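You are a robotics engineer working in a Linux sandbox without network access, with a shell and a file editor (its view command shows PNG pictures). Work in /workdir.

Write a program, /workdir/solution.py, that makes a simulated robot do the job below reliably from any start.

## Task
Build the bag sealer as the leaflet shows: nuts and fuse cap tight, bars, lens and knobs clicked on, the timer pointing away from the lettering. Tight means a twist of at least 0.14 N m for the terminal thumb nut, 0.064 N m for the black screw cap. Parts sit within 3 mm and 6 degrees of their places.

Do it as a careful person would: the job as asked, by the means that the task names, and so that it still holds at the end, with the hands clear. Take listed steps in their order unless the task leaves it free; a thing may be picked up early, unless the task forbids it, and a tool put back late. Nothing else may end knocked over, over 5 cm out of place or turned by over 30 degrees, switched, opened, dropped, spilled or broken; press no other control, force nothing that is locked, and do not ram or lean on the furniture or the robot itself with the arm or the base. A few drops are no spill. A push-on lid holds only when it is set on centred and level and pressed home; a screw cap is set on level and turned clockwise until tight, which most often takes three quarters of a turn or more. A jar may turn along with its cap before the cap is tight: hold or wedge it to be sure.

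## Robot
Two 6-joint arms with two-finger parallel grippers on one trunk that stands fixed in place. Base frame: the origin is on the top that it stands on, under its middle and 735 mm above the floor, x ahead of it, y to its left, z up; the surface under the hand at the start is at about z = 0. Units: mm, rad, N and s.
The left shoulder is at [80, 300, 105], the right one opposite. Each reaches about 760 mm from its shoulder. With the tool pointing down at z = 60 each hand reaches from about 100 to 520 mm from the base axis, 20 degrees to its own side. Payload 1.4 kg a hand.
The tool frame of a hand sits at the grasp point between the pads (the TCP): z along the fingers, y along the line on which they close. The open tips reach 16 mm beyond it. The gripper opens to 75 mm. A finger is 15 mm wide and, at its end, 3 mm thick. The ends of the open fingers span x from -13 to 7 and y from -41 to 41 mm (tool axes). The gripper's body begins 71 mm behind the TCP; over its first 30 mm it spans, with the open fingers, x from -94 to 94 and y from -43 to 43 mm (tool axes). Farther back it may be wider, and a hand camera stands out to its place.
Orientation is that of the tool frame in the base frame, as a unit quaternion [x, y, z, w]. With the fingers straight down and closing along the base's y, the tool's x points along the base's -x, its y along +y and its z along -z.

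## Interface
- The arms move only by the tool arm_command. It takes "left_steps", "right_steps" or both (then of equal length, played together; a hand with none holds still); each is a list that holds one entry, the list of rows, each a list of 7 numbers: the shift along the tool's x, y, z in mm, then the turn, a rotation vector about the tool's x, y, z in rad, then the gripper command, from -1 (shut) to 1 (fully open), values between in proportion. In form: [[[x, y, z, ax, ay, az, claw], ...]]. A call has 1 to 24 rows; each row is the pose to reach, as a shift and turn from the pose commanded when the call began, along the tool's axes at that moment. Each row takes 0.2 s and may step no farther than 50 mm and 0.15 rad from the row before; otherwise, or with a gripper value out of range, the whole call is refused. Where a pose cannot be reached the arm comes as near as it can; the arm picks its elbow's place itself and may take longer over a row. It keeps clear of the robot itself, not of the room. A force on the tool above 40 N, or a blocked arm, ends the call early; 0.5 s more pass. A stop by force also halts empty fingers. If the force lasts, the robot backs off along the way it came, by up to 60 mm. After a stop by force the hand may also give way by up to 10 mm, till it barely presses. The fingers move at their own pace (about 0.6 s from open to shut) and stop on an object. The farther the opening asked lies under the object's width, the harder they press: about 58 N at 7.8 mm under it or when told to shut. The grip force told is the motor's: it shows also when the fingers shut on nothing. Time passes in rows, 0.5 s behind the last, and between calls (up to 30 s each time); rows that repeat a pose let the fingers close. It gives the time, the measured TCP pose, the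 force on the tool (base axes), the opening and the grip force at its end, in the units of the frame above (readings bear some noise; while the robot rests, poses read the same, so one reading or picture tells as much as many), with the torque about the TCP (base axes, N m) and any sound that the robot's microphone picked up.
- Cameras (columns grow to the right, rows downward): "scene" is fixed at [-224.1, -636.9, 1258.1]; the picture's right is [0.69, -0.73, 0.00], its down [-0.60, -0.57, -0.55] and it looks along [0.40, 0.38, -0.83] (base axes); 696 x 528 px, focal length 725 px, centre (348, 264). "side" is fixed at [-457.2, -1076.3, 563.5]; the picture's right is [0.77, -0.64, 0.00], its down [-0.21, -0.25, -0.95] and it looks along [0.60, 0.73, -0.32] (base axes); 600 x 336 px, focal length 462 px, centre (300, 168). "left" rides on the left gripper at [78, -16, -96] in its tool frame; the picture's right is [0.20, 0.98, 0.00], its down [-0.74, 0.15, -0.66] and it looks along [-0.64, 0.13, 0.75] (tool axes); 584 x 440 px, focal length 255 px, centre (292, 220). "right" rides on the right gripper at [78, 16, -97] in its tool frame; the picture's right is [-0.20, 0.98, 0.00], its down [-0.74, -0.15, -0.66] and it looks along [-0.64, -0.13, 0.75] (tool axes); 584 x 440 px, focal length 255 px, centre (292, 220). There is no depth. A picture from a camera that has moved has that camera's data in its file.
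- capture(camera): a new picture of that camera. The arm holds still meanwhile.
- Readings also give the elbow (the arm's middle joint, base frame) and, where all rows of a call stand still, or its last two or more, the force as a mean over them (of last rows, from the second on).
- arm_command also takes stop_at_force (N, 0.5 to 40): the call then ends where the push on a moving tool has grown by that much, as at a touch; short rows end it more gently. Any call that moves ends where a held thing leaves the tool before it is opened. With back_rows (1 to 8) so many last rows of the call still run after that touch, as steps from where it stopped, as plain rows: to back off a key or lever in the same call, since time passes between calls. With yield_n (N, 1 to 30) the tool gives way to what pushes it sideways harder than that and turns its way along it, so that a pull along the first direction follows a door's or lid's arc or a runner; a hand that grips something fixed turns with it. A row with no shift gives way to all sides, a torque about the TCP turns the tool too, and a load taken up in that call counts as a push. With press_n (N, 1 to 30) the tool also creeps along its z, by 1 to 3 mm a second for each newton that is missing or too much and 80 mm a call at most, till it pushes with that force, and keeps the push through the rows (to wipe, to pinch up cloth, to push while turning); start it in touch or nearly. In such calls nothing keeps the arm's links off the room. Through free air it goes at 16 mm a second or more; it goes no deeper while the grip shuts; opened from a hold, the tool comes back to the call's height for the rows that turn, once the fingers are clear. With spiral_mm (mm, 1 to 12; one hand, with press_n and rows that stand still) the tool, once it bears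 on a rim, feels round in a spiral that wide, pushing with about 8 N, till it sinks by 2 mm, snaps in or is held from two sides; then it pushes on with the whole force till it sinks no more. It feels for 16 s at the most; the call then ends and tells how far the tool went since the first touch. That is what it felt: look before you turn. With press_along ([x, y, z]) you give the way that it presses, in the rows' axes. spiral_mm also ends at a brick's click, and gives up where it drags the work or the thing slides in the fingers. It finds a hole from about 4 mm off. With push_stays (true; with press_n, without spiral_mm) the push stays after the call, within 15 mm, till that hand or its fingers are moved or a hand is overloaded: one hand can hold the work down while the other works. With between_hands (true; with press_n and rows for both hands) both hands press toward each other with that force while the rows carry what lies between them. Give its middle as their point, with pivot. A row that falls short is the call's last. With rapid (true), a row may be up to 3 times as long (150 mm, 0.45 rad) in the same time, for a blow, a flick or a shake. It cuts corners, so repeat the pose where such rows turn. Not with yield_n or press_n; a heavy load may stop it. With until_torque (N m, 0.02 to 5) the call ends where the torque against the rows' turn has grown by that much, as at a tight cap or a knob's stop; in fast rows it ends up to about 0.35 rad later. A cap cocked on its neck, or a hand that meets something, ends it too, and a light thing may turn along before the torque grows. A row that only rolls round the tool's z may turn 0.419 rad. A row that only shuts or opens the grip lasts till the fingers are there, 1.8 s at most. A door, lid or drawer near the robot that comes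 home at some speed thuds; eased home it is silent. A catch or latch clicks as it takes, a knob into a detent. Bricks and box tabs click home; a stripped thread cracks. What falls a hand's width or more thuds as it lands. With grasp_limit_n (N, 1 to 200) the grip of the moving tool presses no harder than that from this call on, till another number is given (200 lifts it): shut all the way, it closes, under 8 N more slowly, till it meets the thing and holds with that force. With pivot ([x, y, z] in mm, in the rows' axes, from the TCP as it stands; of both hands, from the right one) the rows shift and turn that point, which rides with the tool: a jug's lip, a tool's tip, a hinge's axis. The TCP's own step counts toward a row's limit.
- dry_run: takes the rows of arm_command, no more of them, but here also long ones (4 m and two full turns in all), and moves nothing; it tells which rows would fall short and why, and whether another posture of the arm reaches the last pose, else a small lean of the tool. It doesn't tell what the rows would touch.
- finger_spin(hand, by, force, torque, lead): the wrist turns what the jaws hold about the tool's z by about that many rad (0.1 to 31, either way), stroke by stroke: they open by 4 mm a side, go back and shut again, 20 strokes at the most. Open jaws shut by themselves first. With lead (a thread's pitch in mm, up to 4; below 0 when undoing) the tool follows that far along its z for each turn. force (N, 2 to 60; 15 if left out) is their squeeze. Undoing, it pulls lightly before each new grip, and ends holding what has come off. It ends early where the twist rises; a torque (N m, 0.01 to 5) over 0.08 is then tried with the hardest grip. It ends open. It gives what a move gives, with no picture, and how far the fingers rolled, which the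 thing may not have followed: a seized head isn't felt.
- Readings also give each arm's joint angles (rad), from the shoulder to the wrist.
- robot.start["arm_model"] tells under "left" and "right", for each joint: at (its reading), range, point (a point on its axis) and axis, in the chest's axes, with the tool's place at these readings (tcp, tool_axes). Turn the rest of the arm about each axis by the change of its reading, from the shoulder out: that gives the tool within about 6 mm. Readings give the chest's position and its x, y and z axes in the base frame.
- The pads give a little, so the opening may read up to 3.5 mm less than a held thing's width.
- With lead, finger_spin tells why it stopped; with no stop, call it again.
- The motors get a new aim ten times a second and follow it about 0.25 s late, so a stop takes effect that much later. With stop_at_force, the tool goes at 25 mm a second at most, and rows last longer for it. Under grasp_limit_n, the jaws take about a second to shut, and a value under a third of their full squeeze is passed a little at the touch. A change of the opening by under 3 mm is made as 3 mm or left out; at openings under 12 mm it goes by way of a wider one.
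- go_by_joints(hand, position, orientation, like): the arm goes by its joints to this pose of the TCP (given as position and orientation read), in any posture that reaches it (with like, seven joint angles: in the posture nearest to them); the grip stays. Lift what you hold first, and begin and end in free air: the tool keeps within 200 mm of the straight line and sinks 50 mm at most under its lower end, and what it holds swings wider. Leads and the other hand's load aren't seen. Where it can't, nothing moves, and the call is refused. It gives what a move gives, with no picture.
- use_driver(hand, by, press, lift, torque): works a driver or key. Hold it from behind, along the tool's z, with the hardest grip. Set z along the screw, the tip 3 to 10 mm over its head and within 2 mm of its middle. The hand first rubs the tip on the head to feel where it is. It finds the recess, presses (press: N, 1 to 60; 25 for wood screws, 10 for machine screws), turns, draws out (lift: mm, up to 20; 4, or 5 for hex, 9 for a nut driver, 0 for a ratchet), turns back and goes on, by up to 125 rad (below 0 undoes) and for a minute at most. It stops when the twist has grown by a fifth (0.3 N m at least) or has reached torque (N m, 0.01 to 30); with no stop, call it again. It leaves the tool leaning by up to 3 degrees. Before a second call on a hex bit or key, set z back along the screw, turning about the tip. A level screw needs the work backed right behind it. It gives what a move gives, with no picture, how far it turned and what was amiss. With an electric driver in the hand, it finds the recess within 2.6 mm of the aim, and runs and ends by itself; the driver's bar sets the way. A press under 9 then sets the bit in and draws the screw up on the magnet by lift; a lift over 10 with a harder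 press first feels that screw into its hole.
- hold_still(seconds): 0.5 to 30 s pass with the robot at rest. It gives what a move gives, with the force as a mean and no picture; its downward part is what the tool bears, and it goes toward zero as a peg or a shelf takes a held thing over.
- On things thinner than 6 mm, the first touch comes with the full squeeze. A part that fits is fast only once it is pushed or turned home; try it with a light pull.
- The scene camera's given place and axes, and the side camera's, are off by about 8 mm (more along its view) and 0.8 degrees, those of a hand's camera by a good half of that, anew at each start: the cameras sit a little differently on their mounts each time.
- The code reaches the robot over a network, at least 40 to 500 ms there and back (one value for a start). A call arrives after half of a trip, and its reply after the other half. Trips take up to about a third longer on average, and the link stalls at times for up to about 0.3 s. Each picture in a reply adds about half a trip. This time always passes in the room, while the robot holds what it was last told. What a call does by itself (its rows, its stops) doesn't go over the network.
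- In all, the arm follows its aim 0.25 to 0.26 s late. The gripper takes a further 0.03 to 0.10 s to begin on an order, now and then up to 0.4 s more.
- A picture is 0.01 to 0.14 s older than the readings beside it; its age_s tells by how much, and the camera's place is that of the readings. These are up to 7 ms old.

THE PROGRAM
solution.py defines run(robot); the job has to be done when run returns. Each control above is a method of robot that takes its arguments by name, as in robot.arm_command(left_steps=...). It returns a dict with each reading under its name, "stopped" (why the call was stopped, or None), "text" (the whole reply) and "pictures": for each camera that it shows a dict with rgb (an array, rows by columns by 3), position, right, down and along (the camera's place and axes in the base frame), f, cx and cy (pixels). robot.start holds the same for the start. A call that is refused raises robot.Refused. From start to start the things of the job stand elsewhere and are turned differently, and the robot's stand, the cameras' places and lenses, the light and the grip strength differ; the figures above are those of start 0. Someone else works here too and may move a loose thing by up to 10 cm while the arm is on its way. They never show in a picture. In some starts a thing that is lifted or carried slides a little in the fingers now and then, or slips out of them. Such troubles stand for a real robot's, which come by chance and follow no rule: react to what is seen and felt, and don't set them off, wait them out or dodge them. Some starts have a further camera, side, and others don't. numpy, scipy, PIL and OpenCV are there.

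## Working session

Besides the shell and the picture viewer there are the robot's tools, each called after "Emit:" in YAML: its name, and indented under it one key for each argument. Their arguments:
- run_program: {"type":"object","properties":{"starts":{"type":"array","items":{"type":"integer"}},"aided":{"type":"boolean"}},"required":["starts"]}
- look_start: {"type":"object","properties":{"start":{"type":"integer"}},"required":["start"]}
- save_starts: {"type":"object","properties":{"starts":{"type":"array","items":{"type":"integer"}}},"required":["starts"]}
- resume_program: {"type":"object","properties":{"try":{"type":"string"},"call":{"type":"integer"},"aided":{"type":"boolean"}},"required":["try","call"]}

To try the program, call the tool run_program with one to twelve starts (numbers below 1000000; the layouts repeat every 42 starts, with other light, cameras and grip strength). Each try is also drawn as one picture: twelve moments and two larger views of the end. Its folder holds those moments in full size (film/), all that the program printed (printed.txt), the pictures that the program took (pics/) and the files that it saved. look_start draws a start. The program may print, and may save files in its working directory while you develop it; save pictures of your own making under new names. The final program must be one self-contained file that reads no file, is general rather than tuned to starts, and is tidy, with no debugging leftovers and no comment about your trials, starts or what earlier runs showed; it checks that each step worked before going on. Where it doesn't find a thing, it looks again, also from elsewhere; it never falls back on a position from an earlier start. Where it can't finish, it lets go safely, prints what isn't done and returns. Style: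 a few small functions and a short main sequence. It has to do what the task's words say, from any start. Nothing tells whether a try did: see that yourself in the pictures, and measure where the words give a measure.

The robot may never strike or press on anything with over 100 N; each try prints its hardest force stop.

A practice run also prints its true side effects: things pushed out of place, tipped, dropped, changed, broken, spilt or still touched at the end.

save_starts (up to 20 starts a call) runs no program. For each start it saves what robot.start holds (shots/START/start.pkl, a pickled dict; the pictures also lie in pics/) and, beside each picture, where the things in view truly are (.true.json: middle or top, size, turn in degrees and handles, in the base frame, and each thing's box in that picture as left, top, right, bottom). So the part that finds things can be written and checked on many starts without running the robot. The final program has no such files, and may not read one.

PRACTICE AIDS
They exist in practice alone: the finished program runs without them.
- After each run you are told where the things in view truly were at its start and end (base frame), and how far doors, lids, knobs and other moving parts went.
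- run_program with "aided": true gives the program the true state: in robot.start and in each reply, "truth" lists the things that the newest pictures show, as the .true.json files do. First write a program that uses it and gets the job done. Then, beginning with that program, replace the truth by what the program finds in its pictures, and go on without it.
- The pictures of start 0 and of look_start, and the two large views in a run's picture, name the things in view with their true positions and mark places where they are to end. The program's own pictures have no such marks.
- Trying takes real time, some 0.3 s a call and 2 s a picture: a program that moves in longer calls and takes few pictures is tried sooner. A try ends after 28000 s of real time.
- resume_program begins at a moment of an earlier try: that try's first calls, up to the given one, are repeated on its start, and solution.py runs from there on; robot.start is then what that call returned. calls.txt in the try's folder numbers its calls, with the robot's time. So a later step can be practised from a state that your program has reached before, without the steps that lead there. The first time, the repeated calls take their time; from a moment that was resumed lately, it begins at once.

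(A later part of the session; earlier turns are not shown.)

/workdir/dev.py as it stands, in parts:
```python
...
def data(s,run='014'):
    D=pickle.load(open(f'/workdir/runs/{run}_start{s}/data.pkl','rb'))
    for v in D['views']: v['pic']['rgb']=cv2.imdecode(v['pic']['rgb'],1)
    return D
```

```bash
cd /workdir; ls; ls src tmp runs; wc -l src/*.py; cat src/a_geom.py src/b_kin.py
```

```text
dev.py
kin.py
mont.py
pics
runs
shots
solution.py
src
start0
tmp
runs:
004_start7
005_start0
006_start0
007_start0
008_start0
008_start5
009_start3
010_start0
011_start0
012_start5
013_start5
014_start1
014_start10
014_start12
014_start16
014_start2
014_start3
014_start7
014_start9

src:
a_geom.py
b_kin.py
e1.py
x_arm0.py
x_core.py
x_vis0.py

tmp:
body1.pkl
bodyfit.py
cams0.pkl
lay.py
m.png
rect.py
tri.py
  134 src/a_geom.py
   67 src/b_kin.py
   42 src/e1.py
   25 src/x_arm0.py
   56 src/x_core.py
   94 src/x_vis0.py
  418 total
"""Builds the bag sealer with two soft arms, guided by the hand cameras."""
import itertools
from dataclasses import dataclass, field

import cv2
import numpy as np
from scipy.spatial import ConvexHull
from scipy.spatial.transform import Rotation

# ---------------------------------------------------------------- poses (4 x 4, mm)

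X, Y, Z = np.eye(3)
rad = np.radians
norm = np.linalg.norm


def unit(v):
    return v / np.maximum(norm(v, axis=-1, keepdims=True), 1e-9)


def pose(shift=(0, 0, 0), turn=(0, 0, 0)):
    T = np.eye(4)
    T[:3, :3] = cv2.Rodrigues(np.asarray(turn, float))[0]
    T[:3, 3] = shift
    return T


def at(x=0.0, y=0.0, z=0.0):
    return pose((x, y, z))


def turn(axis, degrees):
    return pose(turn=np.asarray(axis) * rad(degrees))


def inv(T):
    U = np.eye(4)
    U[:3, :3] = T[:3, :3].T
    U[:3, 3] = -T[:3, :3].T @ T[:3, 3]
    return U


def place(T, points):
    return np.asarray(points, float) @ T[:3, :3].T + T[:3, 3]


def twist(T):
    """Shift and rotation vector of a pose: the reverse of pose()."""
    return np.r_[T[:3, 3], Rotation.from_matrix(T[:3, :3]).as_rotvec()]


def moved(T, step):
    return T @ pose(step[:3], step[3:])


def angle(u, v):
    return np.degrees(np.arccos(np.clip(unit(u) @ unit(v), -1, 1)))


# ---------------------------------------------------------------- shapes made of convex solids

class Solid:
    """The convex hull of some points, with a colour name."""

    def __init__(self, points, colour):
        self.points, self.colour = np.asarray(points, float), colour
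        hull = ConvexHull(self.points)
        face, corner = np.nonzero(hull.neighbors > np.arange(len(hull.neighbors))[:, None])
        normals = np.stack([hull.equations[face, :3], hull.equations[hull.neighbors[face, corner], :3]], 1)
        ends = np.stack([hull.simplices[face, (corner + k) % 3] for k in (1, 2)], 1)
        bent = (normals[:, 0] * normals[:, 1]).sum(1) < 0.99999
        self.ends, self.normals = ends[bent], normals[bent]
        self.planes = np.unique(hull.equations.round(5), axis=0)


def box(xs, ys, zs, colour, fillet=0.0, frame=np.eye(4)):
    corners = np.array(list(itertools.product(xs, ys, zs)), float)
    if fillet:
        out = np.sign(corners - corners.mean(0))
        ball = unit(np.array([d for d in itertools.product((0, 1), repeat=3) if any(d)], float))
        corners = (corners[:, None] + fillet * out[:, None] * (ball - 1)).reshape(-1, 3)
    return Solid(place(frame, corners), colour)


def lathe(profile, colour, frame=np.eye(4), sides=20):
    """A solid of revolution about the frame's z, from (radius, z) pairs."""
    a = np.arange(sides) * 2 * np.pi / sides
    grow = 1 + (np.pi / sides) ** 2 / 3
    rings = [np.c_[grow * r * np.cos(a), grow * r * np.sin(a), np.full(sides, z)] for r, z in profile]
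    return Solid(place(frame, np.vstack(rings)), colour)


def rod(radius, z0, z1, colour, frame=np.eye(4)):
    return lathe([(radius, z0), (radius, z1)], colour, frame, 12 if radius < 4 else 20)


class Shape:
    """A rigid thing made of solids, in its own frame."""

    def __init__(self, solids):
        self.solids = solids
        self.points = np.vstack([s.points for s in solids])
        first = np.cumsum([0] + [len(s.points) for s in solids])
        self.ends = np.vstack([s.ends + k for s, k in zip(solids, first)])
        self.normals = np.vstack([s.normals for s in solids])
        self.owner = np.concatenate([np.full(len(s.ends), k) for k, s in enumerate(solids)])
        self.crease = (self.normals[:, 0] * self.normals[:, 1]).sum(1) < 0.6
        self.lo = np.array([s.points.min(0) for s in solids])
        self.hi = np.array([s.points.max(0) for s in solids])

    def cast(self, eye, targets):
        """Where the rays from eye first hit (1 is at the target), and which solid."""
        rays = targets - eye
        first, hit = np.full(len(rays), np.inf), np.full(len(rays), -1)
        slope = 1 / np.where(np.abs(rays) < 1e-9, 1e-9, rays)
        a, b = (self.lo - eye)[:, None] * slope, (self.hi - eye)[:, None] * slope
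        near = np.minimum(a, b).max(2) <= np.maximum(a, b).min(2)
        for k in np.flatnonzero(near.any(1)):
            planes, i = self.solids[k].planes, np.flatnonzero(near[k])
            rate = rays[i] @ planes[:, :3].T
            t = -(planes[:, :3] @ eye + planes[:, 3]) / np.where(np.abs(rate) < 1e-9, 1e-9, rate)
            enter = np.where(rate < -1e-9, t, -np.inf).max(1)
            good = (enter <= np.where(rate >= -1e-9, t, np.inf).min(1)) & (enter > 0) & (enter < first[i])
            first[i[good]], hit[i[good]] = enter[good], k
        return first, hit

    def distance(self, points, within=15.0):
        """How far the nearest of the points is from the shape (below 0: inside)."""
        close = ((points >= self.lo[:, None] - within) & (points <= self.hi[:, None] + within)).all(2)
        least = within
        for k in np.flatnonzero(close.any(1)):
            planes = self.solids[k].planes
            least = min(least, (points[close[k]] @ planes[:, :3].T + planes[:, 3]).max(1).min())
        return least


# ---------------------------------------------------------------- kinematics

JOINTS = [0, 1, 3, 4, 5, 6]
DOWN = turn(Y, 180)


def turns(axis, angles):
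    return Rotation.from_rotvec(np.outer(angles, axis)).as_matrix()


class Chain:
    """One arm: a swivel, three parallel joints and a wrist of two crossing axes."""

    def __init__(self, model, chest):
        self.zero = np.array(model["at"])[JOINTS]
        self.limits = np.array(model["range"])[JOINTS]
        self.axes = unit(np.array(model["axis"])[JOINTS])
        self.points = np.array(model["point"])[JOINTS] + chest
        self.tool = pose(np.add(model["tcp"], chest), Rotation.from_matrix(np.transpose(model["tool_axes"])).as_rotvec())
        square = np.r_[0, self.zero[1:4], np.pi / 2, 0]
        self.tool, self.axes, self.points = self.links(square)
        self.zero = square
        along = np.linalg.lstsq(np.c_[self.axes[4], -self.axes[5]], self.points[5] - self.points[4], rcond=None)[0]
        self.wrist = self.points[4] + along[0] * self.axes[4]

    def links(self, q):
        """The tool's pose, and each joint's axis and a point on it."""
        T, axes, points = np.eye(4), [], []
        for axis, point, change in zip(self.axes, self.points, q - self.zero):
            axes.append(T[:3, :3] @ axis)
            points.append(place(T, point))
            step = pose(turn=axis * change)
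            step[:3, 3] = point - step[:3, :3] @ point
            T = T @ step
        return T @ self.tool, np.array(axes), np.array(points)

    def forward(self, q):
        return self.links(q)[0]

    def jacobian(self, q):
        """Twist of the tool, in its own axes, for each joint."""
        T, axes, points = self.links(q)
        return np.hstack([np.cross(axes, T[:3, 3] - points) @ T[:3, :3], axes @ T[:3, :3]]).T

    def solve(self, poses):
        """Joint angles for many poses, and how far each is inside the joints' ranges."""
        M = np.reshape(poses, (-1, 4, 4)) @ inv(self.tool)
        wrist = M[:, :3, :3] @ self.wrist + M[:, :3, 3]
        out = wrist - self.points[0]
        swivel = np.arctan2(out[:, 1], out[:, 0])
        R = turns(Z, -swivel) @ M[:, :3, :3]
        basis = Rotation.from_matrix(np.c_[self.axes[4], self.axes[1], np.cross(self.axes[4], self.axes[1])])
        pitch, lean, roll = (basis.inv() * Rotation.from_matrix(R) * basis).as_euler("YXZ").T
        flat = lambda v: v[..., 0] - 1j * v[..., 2]
        shoulder, elbow, hand = flat(self.points[1:4] - self.points[0])
        reach = np.hypot(out[:, 0], out[:, 1]) - 1j * out[:, 2] - shoulder
        reach -= (flat(self.wrist - self.points[0]) - hand) * np.exp(1j * pitch)
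        upper, fore = elbow - shoulder, hand - elbow
        cosine = (abs(reach) ** 2 - abs(upper) ** 2 - abs(fore) ** 2) / (2 * abs(upper * fore))
        bend = np.arccos(np.clip(cosine, -1, 1)) - np.angle(fore / upper)
        lift = np.angle(reach / (upper + fore * np.exp(1j * bend)))
        roll *= np.sign(basis.apply(Z) @ self.axes[5])
        q = self.zero + np.c_[swivel * self.axes[0, 2], lift, bend, pitch - lift - bend, lean, roll]
        room = np.minimum(q - self.limits[:, 0], self.limits[:, 1] - q).min(1)
        return q, np.minimum(room, 3 * (1 - abs(cosine)))
```

```bash
cd /workdir; cat src/x_vis0.py src/x_arm0.py src/e1.py dev.py mont.py tmp/lay.py
```

```text
class View:
    def __init__(self, picture):
        self.rgb = picture["rgb"].astype(np.float32)
        self.f, self.centre = picture["f"], np.array([picture["cx"], picture["cy"]]) - 0.5
        self.T = np.eye(4)
        self.T[:3, :3] = Rotation.from_matrix(np.array([picture[k] for k in ("right", "down", "along")]).T).as_matrix()
        self.T[:3, 3] = picture["position"]
        self.size = np.array(self.rgb.shape[1::-1])
        self.smooth = cv2.GaussianBlur(self.rgb, (0, 0), 0.7)
        self.mask=None
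    def pixels(self, points):
        return self.f * points[..., :2] / np.maximum(points[..., 2:], 5.0) + self.centre
def look_up(image, uv):
    uv = uv.astype(np.float32)
    return cv2.remap(image, uv[..., 0], uv[..., 1], cv2.INTER_LINEAR, borderMode=cv2.BORDER_REPLICATE)
def outline(view, shape, T, blockers=(), spacing=3.0):
    """T: shape in camera frame"""
    eye = inv(T)[:3, 3]
    a, b = shape.points[shape.ends[:, 0]], shape.points[shape.ends[:, 1]]
    facing = ((eye - a)[:, None] * shape.normals).sum(2) > 0
    rim = facing[:, 0] != facing[:, 1]
    e = np.flatnonzero(rim | (facing.all(1) & shape.crease))
    length = view.f * norm(np.cross(b[e] - a[e], unit(a[e] + b[e] - 2 * eye)), axis=1) / norm((a[e] + b[e]) / 2 - eye, axis=1)
    total = np.cumsum(length)
    marks = np.arange(spacing / 2, total[-1], spacing)
    k = np.searchsorted(total, marks)
    share, e = (total[k] - marks) / length[k], e[k]
    P = a[e] + (b[e] - a[e]) * share[:, None]
    C = place(T, P)
    uv = view.pixels(C)
    keep = (C[:, 2] > 20) & (uv > 3).all(1) & (uv < view.size - 4).all(1)
    if view.mask is not None: keep &= look_up(view.mask, uv[None])[0] == 0
    e, share, P, C, uv = e[keep], share[keep], P[keep], C[keep], uv[keep]
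    keep = shape.cast(eye, P)[0] > 1 - 0.7 / norm(C, axis=1)
    for other, U in blockers:
        V = inv(U)
        keep &= other.cast(V[:3, 3], place(V, C))[0] > 1 - 0.7 / norm(C, axis=1)
    e, share, P, C, uv = e[keep], share[keep], P[keep], C[keep], uv[keep]
    tangent = view.pixels(place(T, P + 0.01 * unit(b[e] - a[e]))) - uv
    normal = unit(tangent[:, ::-1] * [1, -1])
    out = view.pixels(place(T, P + 0.01 * shape.normals[e].sum(1))) - uv
    normal *= np.where((normal * out).sum(1) < 0, -1, 1)[:, None]
    return dict(e=e, share=share, P=P, uv=uv, normal=normal, rim=rim[e])
def peaks(view, o, reach):
    s = np.arange(-reach - 1, reach + 1.01, 0.5)
    line = o['uv'][:, None] + s[:, None] * o['normal'][:, None]
    side = (o['normal'][:, ::-1] * [1, -1])[:, None]
    prof = sum(look_up(view.smooth, line + k * side) for k in (-1, 0, 1)) / 3
    g = norm(prof[:, 2:] - prof[:, :-2], axis=2)
    l, m, r = g[:, :-2], g[:, 1:-1], g[:, 2:]
    top = (m >= l) & (m > r)
    off = s[2:-2] + 0.25 * (l - r) / np.minimum(l - 2 * m + r, -1e-6)
    strength = m / (prof[:, 2:-2].mean(2) + 25)
    return np.where(top,off,0), np.where(top, np.clip(strength / 0.15, 0, 1)**1.5, 0)
def finger_mask(rgb,side):
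    m=np.zeros((440,584),np.uint8)
    poly=np.array([[212,186],[232,300],[236,340],[395,330],[362,215],[356,160],[372,158],[535,305],[500,440],[60,440],[60,365],[120,290]])
    if side=='left': poly=np.array([[222,170],[205,250],[185,335],[332,335],[340,190],[356,195],[430,290],[462,360],[420,440],[100,440],[72,300],[205,175]])
    cv2.fillPoly(m,[poly],1); m[330:]=1
    return cv2.dilate(m,np.ones((7,7)))
def draw(view,outs,scale=2,crop=None,colour=(255,0,0)):
    im=cv2.resize(view.rgb.astype(np.uint8),None,fx=scale,fy=scale,interpolation=cv2.INTER_CUBIC)
    for o in outs:
        for u,v in o['uv']:
            x,y=int(round((u+.5)*scale-.5)),int(round((v+.5)*scale-.5)); im[y:y+1+(scale>3),x:x+1+(scale>3)]=colour
    if crop is not None:
        x0,y0,x1,y1=[int(c*scale) for c in crop]
        im=np.pad(im,((400,400),(400,400),(0,0)))[y0+400:y1+400,x0+400:x1+400]
    return np.ascontiguousarray(im[::-1,::-1])
def bundle(views,cams,build,par,free,sigmas,prior=3.0,cam_prior=None,verbose=True,blockers=None,fix_cam=False):
    """cams: camera poses in the model frame. Fits par[free] and the cameras."""
    n=len(free); p0=dict(par)
    for sig in sigmas:
        shape=build(par)
        dP=[(build({**par,k:par[k]+1e-3}).points-shape.points)/1e-3 for k in free]
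        N=n+6*len(views); H=np.zeros((N,N)); g=np.zeros(N); stat=[]
        for i,(v,Tc) in enumerate(zip(views,cams)):
            T=inv(Tc); o=outline(v,shape,T,blockers[i] if blockers else (),spacing=2.0)
            if len(o['e'])<5: stat.append((0,0)); continue
            off,st=peaks(v,o,int(2.5*sig+1)); w=st*np.exp(-off**2/2/sig**2); W=w.sum(1); r=(w*off).sum(1)/(W+1e-9); w=W/(W+0.15)*np.where(o['rim'],1,.5)
            C=place(T,o['P']); nn=o['normal']; G=v.f/C[:,2:]*np.c_[nn,-(nn*C[:,:2]).sum(1)/C[:,2]]
            Go=G@T[:3,:3]; ia,ib=shape.ends[o['e']].T; s=o['share'][:,None]
            J=np.c_[np.array([(Go*(d[ia]*(1-s)+d[ib]*s)).sum(1) for d in dP]).reshape(n,len(r)).T,-G,-np.cross(C,G)]
            idx=np.r_[np.arange(n),n+6*i+np.arange(6)]
            H[np.ix_(idx,idx)]+=J.T@(J*w[:,None]); g[idx]+=J.T@(w*r); stat.append((w.mean(),np.sqrt((w*r*r).sum()/w.sum())))
        d=np.r_[np.full(n,1/prior**2),np.tile([1e-2]*3+[1e3]*3,len(views))*(1e9 if fix_cam else 1)]
        g[:n]+=np.array([p0[k]-par[k] for k in free])/prior**2
        x=np.linalg.solve(H+np.diag(d),g)
        for k,dx in zip(free,x): par[k]+=dx
        for i in range(len(views)): cams[i]=moved(cams[i],x[n+6*i:n+6*i+6])
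    if verbose: print('support/rms',' '.join('%.2f/%.2f'%s for s in stat))
    sd=np.sqrt(np.diag(np.linalg.inv(H+np.diag(d))))
    if verbose: print(' '.join('%s=%.2f%s'%(k,par[k],'?' if s>.5 else '') for k,s in zip(free,sd)))
    return par,cams
import pickle,time
LOG=open('log.txt','w')
def log(*a): print(*a,file=LOG,flush=True)
def ori(p,pitch=0,yaw=0,roll=0):
    return pose(p)@turn(Z,yaw)@turn(Y,-pitch)@turn(Z,roll)@DOWN
class Arm:
    def __init__(s,robot,side):
        s.r=robot; s.side=side; s.last=robot.start; s.claw=1.0
        s.chain=Chain(robot.start['arm_model'][side],np.array(robot.start['chest position']))
        s.aim=s.read()
    def q(s): return np.array(s.last[s.side+'_joint angles'])[JOINTS]
    def read(s): return pose(s.last[s.side+'_position'],Rotation.from_quat(s.last[s.side+'_orientation']).as_rotvec())
    def send(s,poses,**kw):
        for i in range(0,len(poses),24):
            rows=[[*map(float,twist(inv(s.aim)@T)),s.claw] for T in poses[i:i+24]]
            s.last=s.r.arm_command(**{s.side+'_steps':[rows]},**kw)
            s.aim=poses[i:i+24][-1]
            if s.last['stopped'] or 'out of reach' in s.last['text']:
                log('STOP',s.last['stopped'],[l for l in s.last['text'].split('\n') if 'reach' in l]); s.aim=s.read(); return False
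        return True
    def go(s,T,hold=0):
        (q0,q1),room=s.chain.solve([s.aim,T])
        if room[1]<0.01: log('unreachable',np.round(T[:3,3]),room[1]); return False
        n=int(max(1,np.abs(q1-q0).sum()/0.13,norm(T[:3,3]-s.aim[:3,3])/35))+1
        return s.send([s.chain.forward(q0+(q1-q0)*k/n) for k in range(1,n+1)]+[T]*hold)
def run(robot):
    arms={s:Arm(robot,s) for s in('left','right')}; D=[]; truth={}
    def shot(A,T,tag):
        if A.go(T,hold=1):
            r=robot.capture(camera=A.side); p=dict(r['pictures'][A.side]); p['rgb']=cv2.imencode('.png',p['rgb'])[1]
            for t in r['truth']: truth[(t['name'],tuple(np.round(np.array(t['centre'][:2])/4)))]=t
            D.append(dict(tag=tag,side=A.side,pic=p,read=A.read(),q=A.q(),aim=A.aim,truth=r['truth'],force=A.last[A.side+'_wrist_force']))
    def polar(s,az,r,z,pitch,roll=0):
        k=1 if s=='left' else -1; a=rad(az*k)
        return ori([60+r*np.cos(a),300*k+r*np.sin(a),z],pitch,az*k,roll*k)
    for s,A in arms.items():
        for v in [(0,340,175,9),(0,430,150,13),(25,430,150,13),(40,340,175,9),(15,340,175,9),(35,230,175,5),(30,180,165,3,100),(-10,230,175,5),(-30,180,165,3,-100),(-55,230,175,5),(-70,330,175,9),(-45,340,175,9),(-30,430,150,13),(-15,340,175,9),(20,300,175,9)]:
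            shot(A,polar(s,*v),'survey')
    T=list(truth.values()); b=[t for t in T if t['name']=='sealer body'][0]; B=at(*b['centre'][:2])@turn(Z,b['yaw'])
    rng=np.random.default_rng(int(b['centre'][0]))
    for s,A in arms.items():
        k=1 if s=='left' else -1; base=np.array([60,300*k]); n=0
        def near(p,roll,pitches=(0,10,20)):
            d=p[:2]-base; az=np.degrees(np.arctan2(d[1],d[0]))
            for pitch in pitches:
                U=ori(p,pitch,az,roll)
                if A.chain.solve(U)[1][0]>.06: return U
        for x in np.array([-150,-150,-100,-60,-20,30,70,110,150,150]):
            p=place(B,[x,rng.uniform(-25,35),0])+[0,0,150 if x<-40 else 135]; U=near(p,rng.uniform(-90,90))
            if U is not None: shot(A,U,'body')
        A.go(polar(s,-10,300,175,9))
        for t in T:
            c=np.array(t['centre'])
            if 'tray' in t['name'] or 'body' in t['name'] or (c[1]-b['centre'][1])*k<0 or norm(c[:2]-base)<140: continue
            if 'arm' in t['name']: continue
            z=140 if abs(place(inv(B),c)[0])<265 and abs(place(inv(B),c)[1])<140 else 75
            Us=[near(np.r_[c[:2],z],roll) for roll in (-55,55)]
            if any(U is None for U in Us): continue
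            A.go(at(0,0,max(0,135-z))@near(np.r_[c[:2],z],-55,(20,)))
            for U in Us: shot(A,U,t['name'])
            A.go(at(0,0,max(0,135-z))@near(np.r_[c[:2],z],55,(20,)))
        a=[t for t in T if t['name']=='sealer arm'][0]; U=at(*a['centre'][:2])@turn(Z,a['yaw'])
        for x,roll in ((-140,-60),(-110,30),(0,0),(110,-30),(130,50)):
            V=near(place(U,[x,-15,125]),roll,(0,10,20,30))
            if V is not None: shot(A,V,'sealer arm')
        A.go(polar(s,-20,330,175,9)); A.go(polar(s,20,300,175,9))
    pickle.dump(dict(views=D,truth=list(truth.values()),model=robot.start['arm_model']),open('data.pkl','wb'))
import sys, json, pickle, glob, os
import numpy as np, cv2
from PIL import Image
from mont import mont
def load(*names):
    g={'__name__':'dev_'+names[0]}
    import types
    m=types.ModuleType(g['__name__']); sys.modules[g['__name__']]=m
    for n in names: exec(compile(open(f'/workdir/src/{n}.py').read(),f'/workdir/src/{n}.py','exec'),m.__dict__)
    return {k:v for k,v in m.__dict__.items() if not k.startswith('__')}
def pic(path):
    j=json.load(open(path[:-4]+'.json')); j['rgb']=np.array(Image.open(path).convert('RGB')); return j
STARTS=[1,2,3,7,9,10,12,16]
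def data(s,run='014'):
    D=pickle.load(open(f'/workdir/runs/{run}_start{s}/data.pkl','rb'))
    for v in D['views']: v['pic']['rgb']=cv2.imdecode(v['pic']['rgb'],1)
    return D
import sys
from PIL import Image, ImageDraw
def mont(files,cols,out='/workdir/tmp/m.png',rot=0,scale=1.0,crop=None):
    ims=[Image.open(f).convert('RGB') if isinstance(f,str) else Image.fromarray(f) for f in files]
    if crop: ims=[i.crop(crop) for i in ims]
    if rot: ims=[i.rotate(rot,expand=True) for i in ims]
    if scale!=1: ims=[i.resize((int(i.width*scale),int(i.height*scale)),Image.LANCZOS) for i in ims]
    w=max(i.width for i in ims);h=max(i.height for i in ims)
    W=Image.new('RGB',(w*cols,h*((len(ims)+cols-1)//cols)))
    for k,i in enumerate(ims):
        if isinstance(files[k],str): ImageDraw.Draw(i).text((3,3),files[k].split('/')[-1][:-4],fill=(255,255,0))
        W.paste(i,((k%cols)*w,(k//cols)*h))
    W.save(out)
if __name__=='__main__':
    import argparse
    a=argparse.ArgumentParser(); a.add_argument('f',nargs='+'); a.add_argument('-c',type=int,default=3); a.add_argument('-r',type=int,default=0); a.add_argument('-s',type=float,default=1); a.add_argument('-k',type=int,nargs=4)
    a=a.parse_args(); mont(a.f,a.c,rot=a.r,scale=a.s,crop=a.k)
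import json,glob,sys
import numpy as np
def things(s):
    T={}
    for f in glob.glob(f'/workdir/shots/{s}/pics/*.true.json'):
        for t in json.load(open(f))['things']:
            T[(t['name'],tuple(t['centre']))]=t
    return list(T.values())
if __name__=='__main__':
    by={}
    for s in list(range(42))+[42,43,44,84]:
        for t in things(s): by.setdefault(t['name'],[]).append((s,t))
    for n,L in by.items():
        L2=[(s,t) for s,t in L if s<42]
        C=np.array([t['centre'] for s,t in L2])
        print(n,len(L2),L2[0][1]['size'],'x',C[:,0].min(),C[:,0].max(),'y',C[:,1].min(),C[:,1].max())
        print('    tilted:',[(s,t['tilt'],int(t['centre'][2])) for s,t in L2 if t['tilt']>2])
        if n in('sealer body','sealer arm','white insulator bar','heating strip','brown non-stick cover'): print('    yaw',[int(t['yaw']) for s,t in L2])
        if n in('return spring','glass fuse','black screw cap') or 'fuse' in n: print('    z',[int(t['centre'][2]) for s,t in L2 if t['tilt']<=2])
    for s in (0,42,84): print([(t['centre'],t['yaw']) for t in things(s) if t['name'] in('sealer body','return spring','orange lamp lens')])
```

```bash
cd /workdir; cat tmp/bodyfit.py; ls start0/pics pics | head -30; ls runs/010_start0/pics | head -100; cat start0/pics/000_right.json
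```

```text
import sys; sys.path.insert(0,'/workdir')
from dev import *
globals().update(load('a_geom','x_vis0'))
par=dict(fil=4,top=60,cy=10.5,cx=67,px=51,py0=16.5,py1=27.5,pz=1,gx=38,gy=20,gr=2.6,gr2=1.6,gz1=9,gz=12,sx0=58,sx1=66.5,sx2=69,sy0=8.5,sy1=11,sz=6,
 tx=82,tr=7,tz=18,ur=3,ur2=2.2,uz1=36,uz=38,spx=-46,spr=5.2,spr2=4,spz1=15,spz=20,fx=-39,fy=-39,fr=11.5,fz=4,nr=7,nz=22,br=4.2,
 lx=13,ly=-41,lr=4.6,lz=6,lz2=11,lr2=2.5,mx=-97,my=-36,mr=6,mz=2,mr2=3,mr3=2.2,mz1=11,mz2=14,k0=16,k1=21,kw=1,kw0=1.5,
 hx=-150,hz=92,hw=14,hy0=12,hy1=18,hr=4,wx0=-135,wx1=-132,wz=92,L=175,W=55)
def build(p):
    globals().update({k+'_':v for k,v in p.items()})
    S=[box((-L_,L_),(-W_,W_),(0,top_),'teal',fil_)]
    F=at(cx_,cy_,top_)
    for s in (-1,1):
        S.append(box((-px_,px_),(s*py0_,s*py1_),(0,pz_),'steel',frame=F))
        S.append(box((s*sx1_,s*sx2_),(-sy1_,sy1_),(0,sz_),'steel',frame=F))
        S.append(rod(tr_,0,tz_,'brass',F@at(s*tx_)))
        S.append(lathe([(ur_,tz_),(ur_,uz1_),(ur2_,uz_)],'brass',F@at(s*tx_),12))
        for t in (-1,1):
            S.append(lathe([(gr_,pz_),(gr_,gz1_),(gr2_,gz_)],'steel',F@at(s*gx_,t*gy_),12))
            S.append(box((s*sx0_,s*sx1_),(t*sy0_,t*sy1_),(0,sz_),'steel',frame=F))
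        a=np.linspace(0,np.pi,11); prof=np.r_[np.c_[hx_+hw_*np.cos(a),hz_+hw_*np.sin(a)],[[hx_-hw_,top_],[hx_+hw_,top_]]]
        S.append(Solid([(x,cy_+s*y,z) for x,z in prof for y in (hy0_,hy1_)],'teal'))
        S.append(rod(hr_,hy0_-.05,hy1_+.05,'hole',at(hx_,cy_,hz_)@turn(X,-90*s)))
    S.append(box((wx0_,wx1_),(cy_-hy0_,cy_+hy0_),(top_,wz_),'teal'))
    S.append(lathe([(spr_,0),(spr_,spz1_),(spr2_,spz_)],'steel',at(spx_,cy_,top_)))
    G=at(fx_,fy_,top_); S+=[rod(fr_,0,fz_,'black',G),rod(nr_,fz_,nz_,'black',G),rod(br_,nz_,nz_+.05,'black',G)]
    S.append(lathe([(lr_,0),(lr_,lz_),((lr_+lr2_)*.57,(lz_+lz2_)/2+.5),(lr2_,lz2_)],'white',at(lx_,ly_,top_)))
    G=at(mx_,my_,top_); S+=[rod(mr_,0,mz_,'steel',G),lathe([(mr2_,mz_),(mr2_,mz1_),(mr3_,mz2_)],'steel',G,12)]
    for k in range(8):
        w=kw0_ if k==0 else kw_
        S.append(box((k0_,k1_),(-w,w),(0,.3),'white',frame=G@turn(Z,90-k*270/7)))
    return Shape(S)
if __name__=='__main__':
    C=pickle.load(open('/workdir/tmp/cams0.pkl','rb'))
    views=[];cams=[]
    for n,T in C.items():
        v=View(pic('/workdir/runs/010_start0/pics/%03d_right.png'%n)); v.mask=finger_mask(v.rgb,'right'); views.append(v); cams.append(at(0,0,-6)@T)
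    par,cams=bundle(views,cams,build,par,[],[6,6,5,4,4,3,3])
    free='cy cx px py0 py1 gx gy sx1 sx2 tx spx fx fy lx ly mx my hx'.split()
    par,cams=bundle(views,cams,build,par,free,[4,4,3,3,3,2,2,2,2,2])
    free=[k for k in par if k not in('top','L')]
    par,cams=bundle(views,cams,build,par,free,[2,2,2,1.5,1.5,1.2,1.2,1,1,1,.8,.8,.8])
    pickle.dump((par,dict(zip(C,cams))),open('/workdir/tmp/body1.pkl','wb'))
    sh=build(par)
    mont([draw(views[i],[outline(views[i],sh,inv(cams[i]),spacing=1.5)],2,(0,0,500,230)) for i in (1,3,5,10)],2)
pics:

start0/pics:
000_left.json
000_left.png
000_right.json
000_right.png
000_scene.json
000_scene.png
000_side.json
000_side.png
000_left.json
000_left.png
000_right.json
000_right.png
000_scene.json
000_scene.png
000_side.json
000_side.png
003_right.json
003_right.png
007_right.json
007_right.png
010_right.json
010_right.png
014_right.json
014_right.png
017_right.json
017_right.png
021_right.json
021_right.png
024_right.json
024_right.png
028_right.json
028_right.png
031_right.json
031_right.png
035_right.json
035_right.png
038_right.json
038_right.png
042_right.json
042_right.png
046_right.json
046_right.png
051_right.json
051_right.png
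055_right.json
055_right.png
058_right.json
058_right.png
062_right.json
062_right.png
066_right.json
066_right.png
069_right.json
069_right.png
073_right.json
073_right.png
076_right.json
076_right.png
080_right.json
080_right.png
083_right.json
083_right.png
087_right.json
087_right.png
090_right.json
090_right.png
094_right.json
094_right.png
097_right.json
097_right.png
101_right.json
101_right.png
104_right.json
104_right.png
108_left.json
108_left.png
111_left.json
111_left.png
115_left.json
115_left.png
118_left.json
118_left.png
122_left.json
122_left.png
125_left.json
125_left.png
129_left.json
129_left.png
132_left.json
132_left.png
136_left.json
136_left.png
139_left.json
139_left.png
143_left.json
143_left.png
146_left.json
146_left.png
150_left.json
150_left.png
153_left.json
153_left.png
{"position": [320.4, -276.7, 221.3], "right": [0.2107, 0.9775, 0.0121], "down": [0.7482, -0.1692, 0.6416], "along": [0.6291, -0.1262, -0.767], "f": 254.9, "cx": 292.0, "cy": 220.0, "age_s": 0.042}
```

View /workdir/start0/pics/000_scene.png

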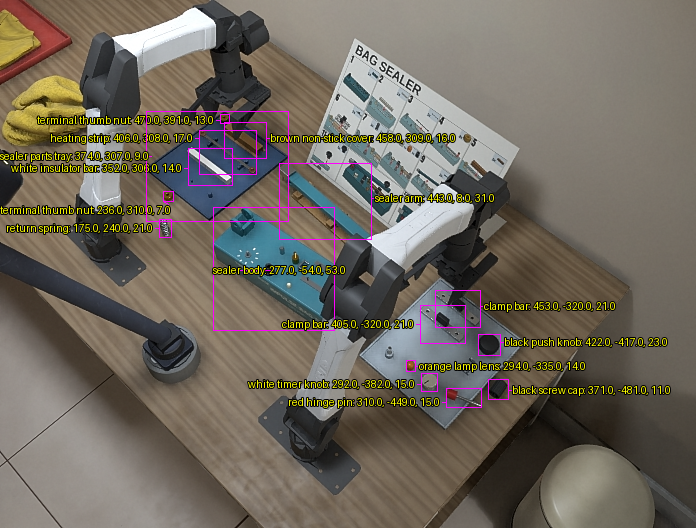

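```bash
cd /workdir; python - <<'E'
from dev import *
D=data(1)
for i,v in enumerate(D['views']): print(i,v['tag'],v['side'],end=' | ')
print()
for t in D['truth']: print({k:t[k] for k in t if k!='box'})
E
python mont.py runs/010_start0/pics/{028,031,035,038,042,046}_right.png -c 3 -r 180
```

```text
0 survey left | 1 survey left | 2 survey left | 3 survey left | 4 survey left | 5 survey left | 6 survey left | 7 survey left | 8 survey left | 9 survey left | 10 survey left | 11 survey left | 12 survey left | 13 survey left | 14 survey left | 15 survey right | 16 survey right | 17 survey right | 18 survey right | 19 survey right | 20 survey right | 21 survey right | 22 survey right | 23 survey right | 24 survey right | 25 survey right | 26 survey right | 27 survey right | 28 survey right | 29 survey right | 30 body left | 31 body left | 32 body left | 33 body left | 34 body left | 35 body left | 36 body left | 37 body left | 38 body left | 39 body left | 40 white insulator bar left | 41 white insulator bar left | 42 heating strip left | 43 heating strip left | 44 brown non-stick cover left | 45 brown non-stick cover left | 46 return spring left | 47 return spring left | 48 terminal thumb nut left | 49 terminal thumb nut left | 50 terminal thumb nut left | 51 terminal thumb nut left | 52 sealer arm left | 53 sealer arm left | 54 sealer arm left | 55 sealer arm left | 56 sealer arm left | 57 body right | 58 body right | 59 body right | 60 body right | 61 body right | 62 body right | 63 body right | 64 body right | 65 red hinge pin right | 66 red hinge pin right | 67 clamp bar right | 68 clamp bar right | 69 clamp bar right | 70 clamp bar right | 71 black push knob right | 72 black push knob right | 73 black screw cap right | 74 black screw cap right | 75 orange lamp lens right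 | 76 orange lamp lens right | 77 white timer knob right | 78 white timer knob right | 79 fuse right | 80 fuse right | 81 sealer arm right | 82 sealer arm right | 83 sealer arm right | 
{'name': 'sealer body', 'centre': [238.0, 60.0, 53.0], 'size': [350.0, 110.0, 106.0], 'yaw': -115.0, 'tilt': 0, 'foot_top_z': [0.0, 106.0]}
{'name': 'white insulator bar', 'centre': [343.0, 398.0, 14.0], 'size': [130.0, 14.0, 16.0], 'yaw': -91.0, 'tilt': 0, 'foot_top_z': [6.0, 22.0]}
{'name': 'heating strip', 'centre': [397.0, 396.0, 17.0], 'size': [180.0, 16.0, 4.0], 'yaw': -91.0, 'tilt': 0, 'foot_top_z': [15.0, 19.0]}
{'name': 'brown non-stick cover', 'centre': [449.0, 395.0, 16.0], 'size': [108.0, 30.0, 20.0], 'yaw': -91.0, 'tilt': 0, 'foot_top_z': [6.0, 26.0]}
{'name': 'return spring', 'centre': [259.0, 378.0, 27.0], 'size': [18.0, 18.0, 41.0], 'yaw': -177.0, 'tilt': 0, 'foot_top_z': [6.0, 47.0]}
{'name': 'sealer arm', 'centre': [421.0, 110.0, 31.0], 'size': [328.0, 26.0, 35.0], 'yaw': -81.0, 'tilt': 0, 'foot_top_z': [13.0, 48.0]}
{'name': 'red hinge pin', 'centre': [365.0, -349.0, 15.0], 'size': [18.0, 64.0, 18.0], 'yaw': -7.0, 'tilt': 13, 'foot_top_z': [-1.0, 31.0]}
{'name': 'terminal thumb nut', 'centre': [470.0, 314.0, 13.0], 'size': [21.0, 21.0, 14.0], 'yaw': 84.0, 'tilt': 0, 'foot_top_z': [6.0, 20.0]}
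{'name': 'terminal thumb nut', 'centre': [269.0, 491.0, 13.0], 'size': [21.0, 21.0, 14.0], 'yaw': -137.0, 'tilt': 0, 'foot_top_z': [6.0, 20.0]}
{'name': 'clamp bar', 'centre': [405.0, -220.0, 21.0], 'size': [100.0, 16.0, 30.0], 'yaw': -90.0, 'tilt': 0, 'foot_top_z': [6.0, 36.0]}
{'name': 'clamp bar', 'centre': [453.0, -220.0, 21.0], 'size': [100.0, 16.0, 30.0], 'yaw': -90.0, 'tilt': 0, 'foot_top_z': [6.0, 36.0]}
{'name': 'black push knob', 'centre': [440.0, -315.0, 23.0], 'size': [40.0, 40.0, 34.0], 'yaw': -90.0, 'tilt': 0, 'foot_top_z': [6.0, 40.0]}
{'name': 'black screw cap', 'centre': [218.0, -200.0, 12.0], 'size': [23.0, 23.0, 30.0], 'yaw': 180.0, 'tilt': 90, 'foot_top_z': [0.0, 23.0]}
{'name': 'orange lamp lens', 'centre': [288.0, -333.0, 14.0], 'size': [16.0, 16.0, 16.0], 'yaw': -27.0, 'tilt': 0, 'foot_top_z': [6.0, 23.0]}
{'name': 'white timer knob', 'centre': [344.0, -189.0, 15.0], 'size': [28.0, 28.0, 18.0], 'yaw': -135.0, 'tilt': 0, 'foot_top_z': [6.0, 24.0]}
{'name': 'sealer fittings tray', 'centre': [365.0, -255.0, 9.0], 'size': [210.0, 240.0, 18.0], 'yaw': -90.0, 'tilt': 0, 'foot_top_z': [0.0, 18.0]}
{'name': 'fuse', 'centre': [285.0, -190.0, 22.0], 'size': [6.0, 6.0, 32.0], 'yaw': -90.0, 'tilt': 0, 'foot_top_z': [6.0, 38.0]}
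{'name': 'sealer parts tray', 'centre': [365.0, 397.0, 9.0], 'size': [210.0, 240.0, 18.0], 'yaw': -91.0, 'tilt': 0, 'foot_top_z': [0.0, 18.0]}
{'name': 'arm rest', 'centre': [420.0, 120.0, 10.0], 'size': [200.0, 50.0, 20.0], 'yaw': -81.0, 'tilt': 0, 'foot_top_z': [0.0, 20.0]}
```

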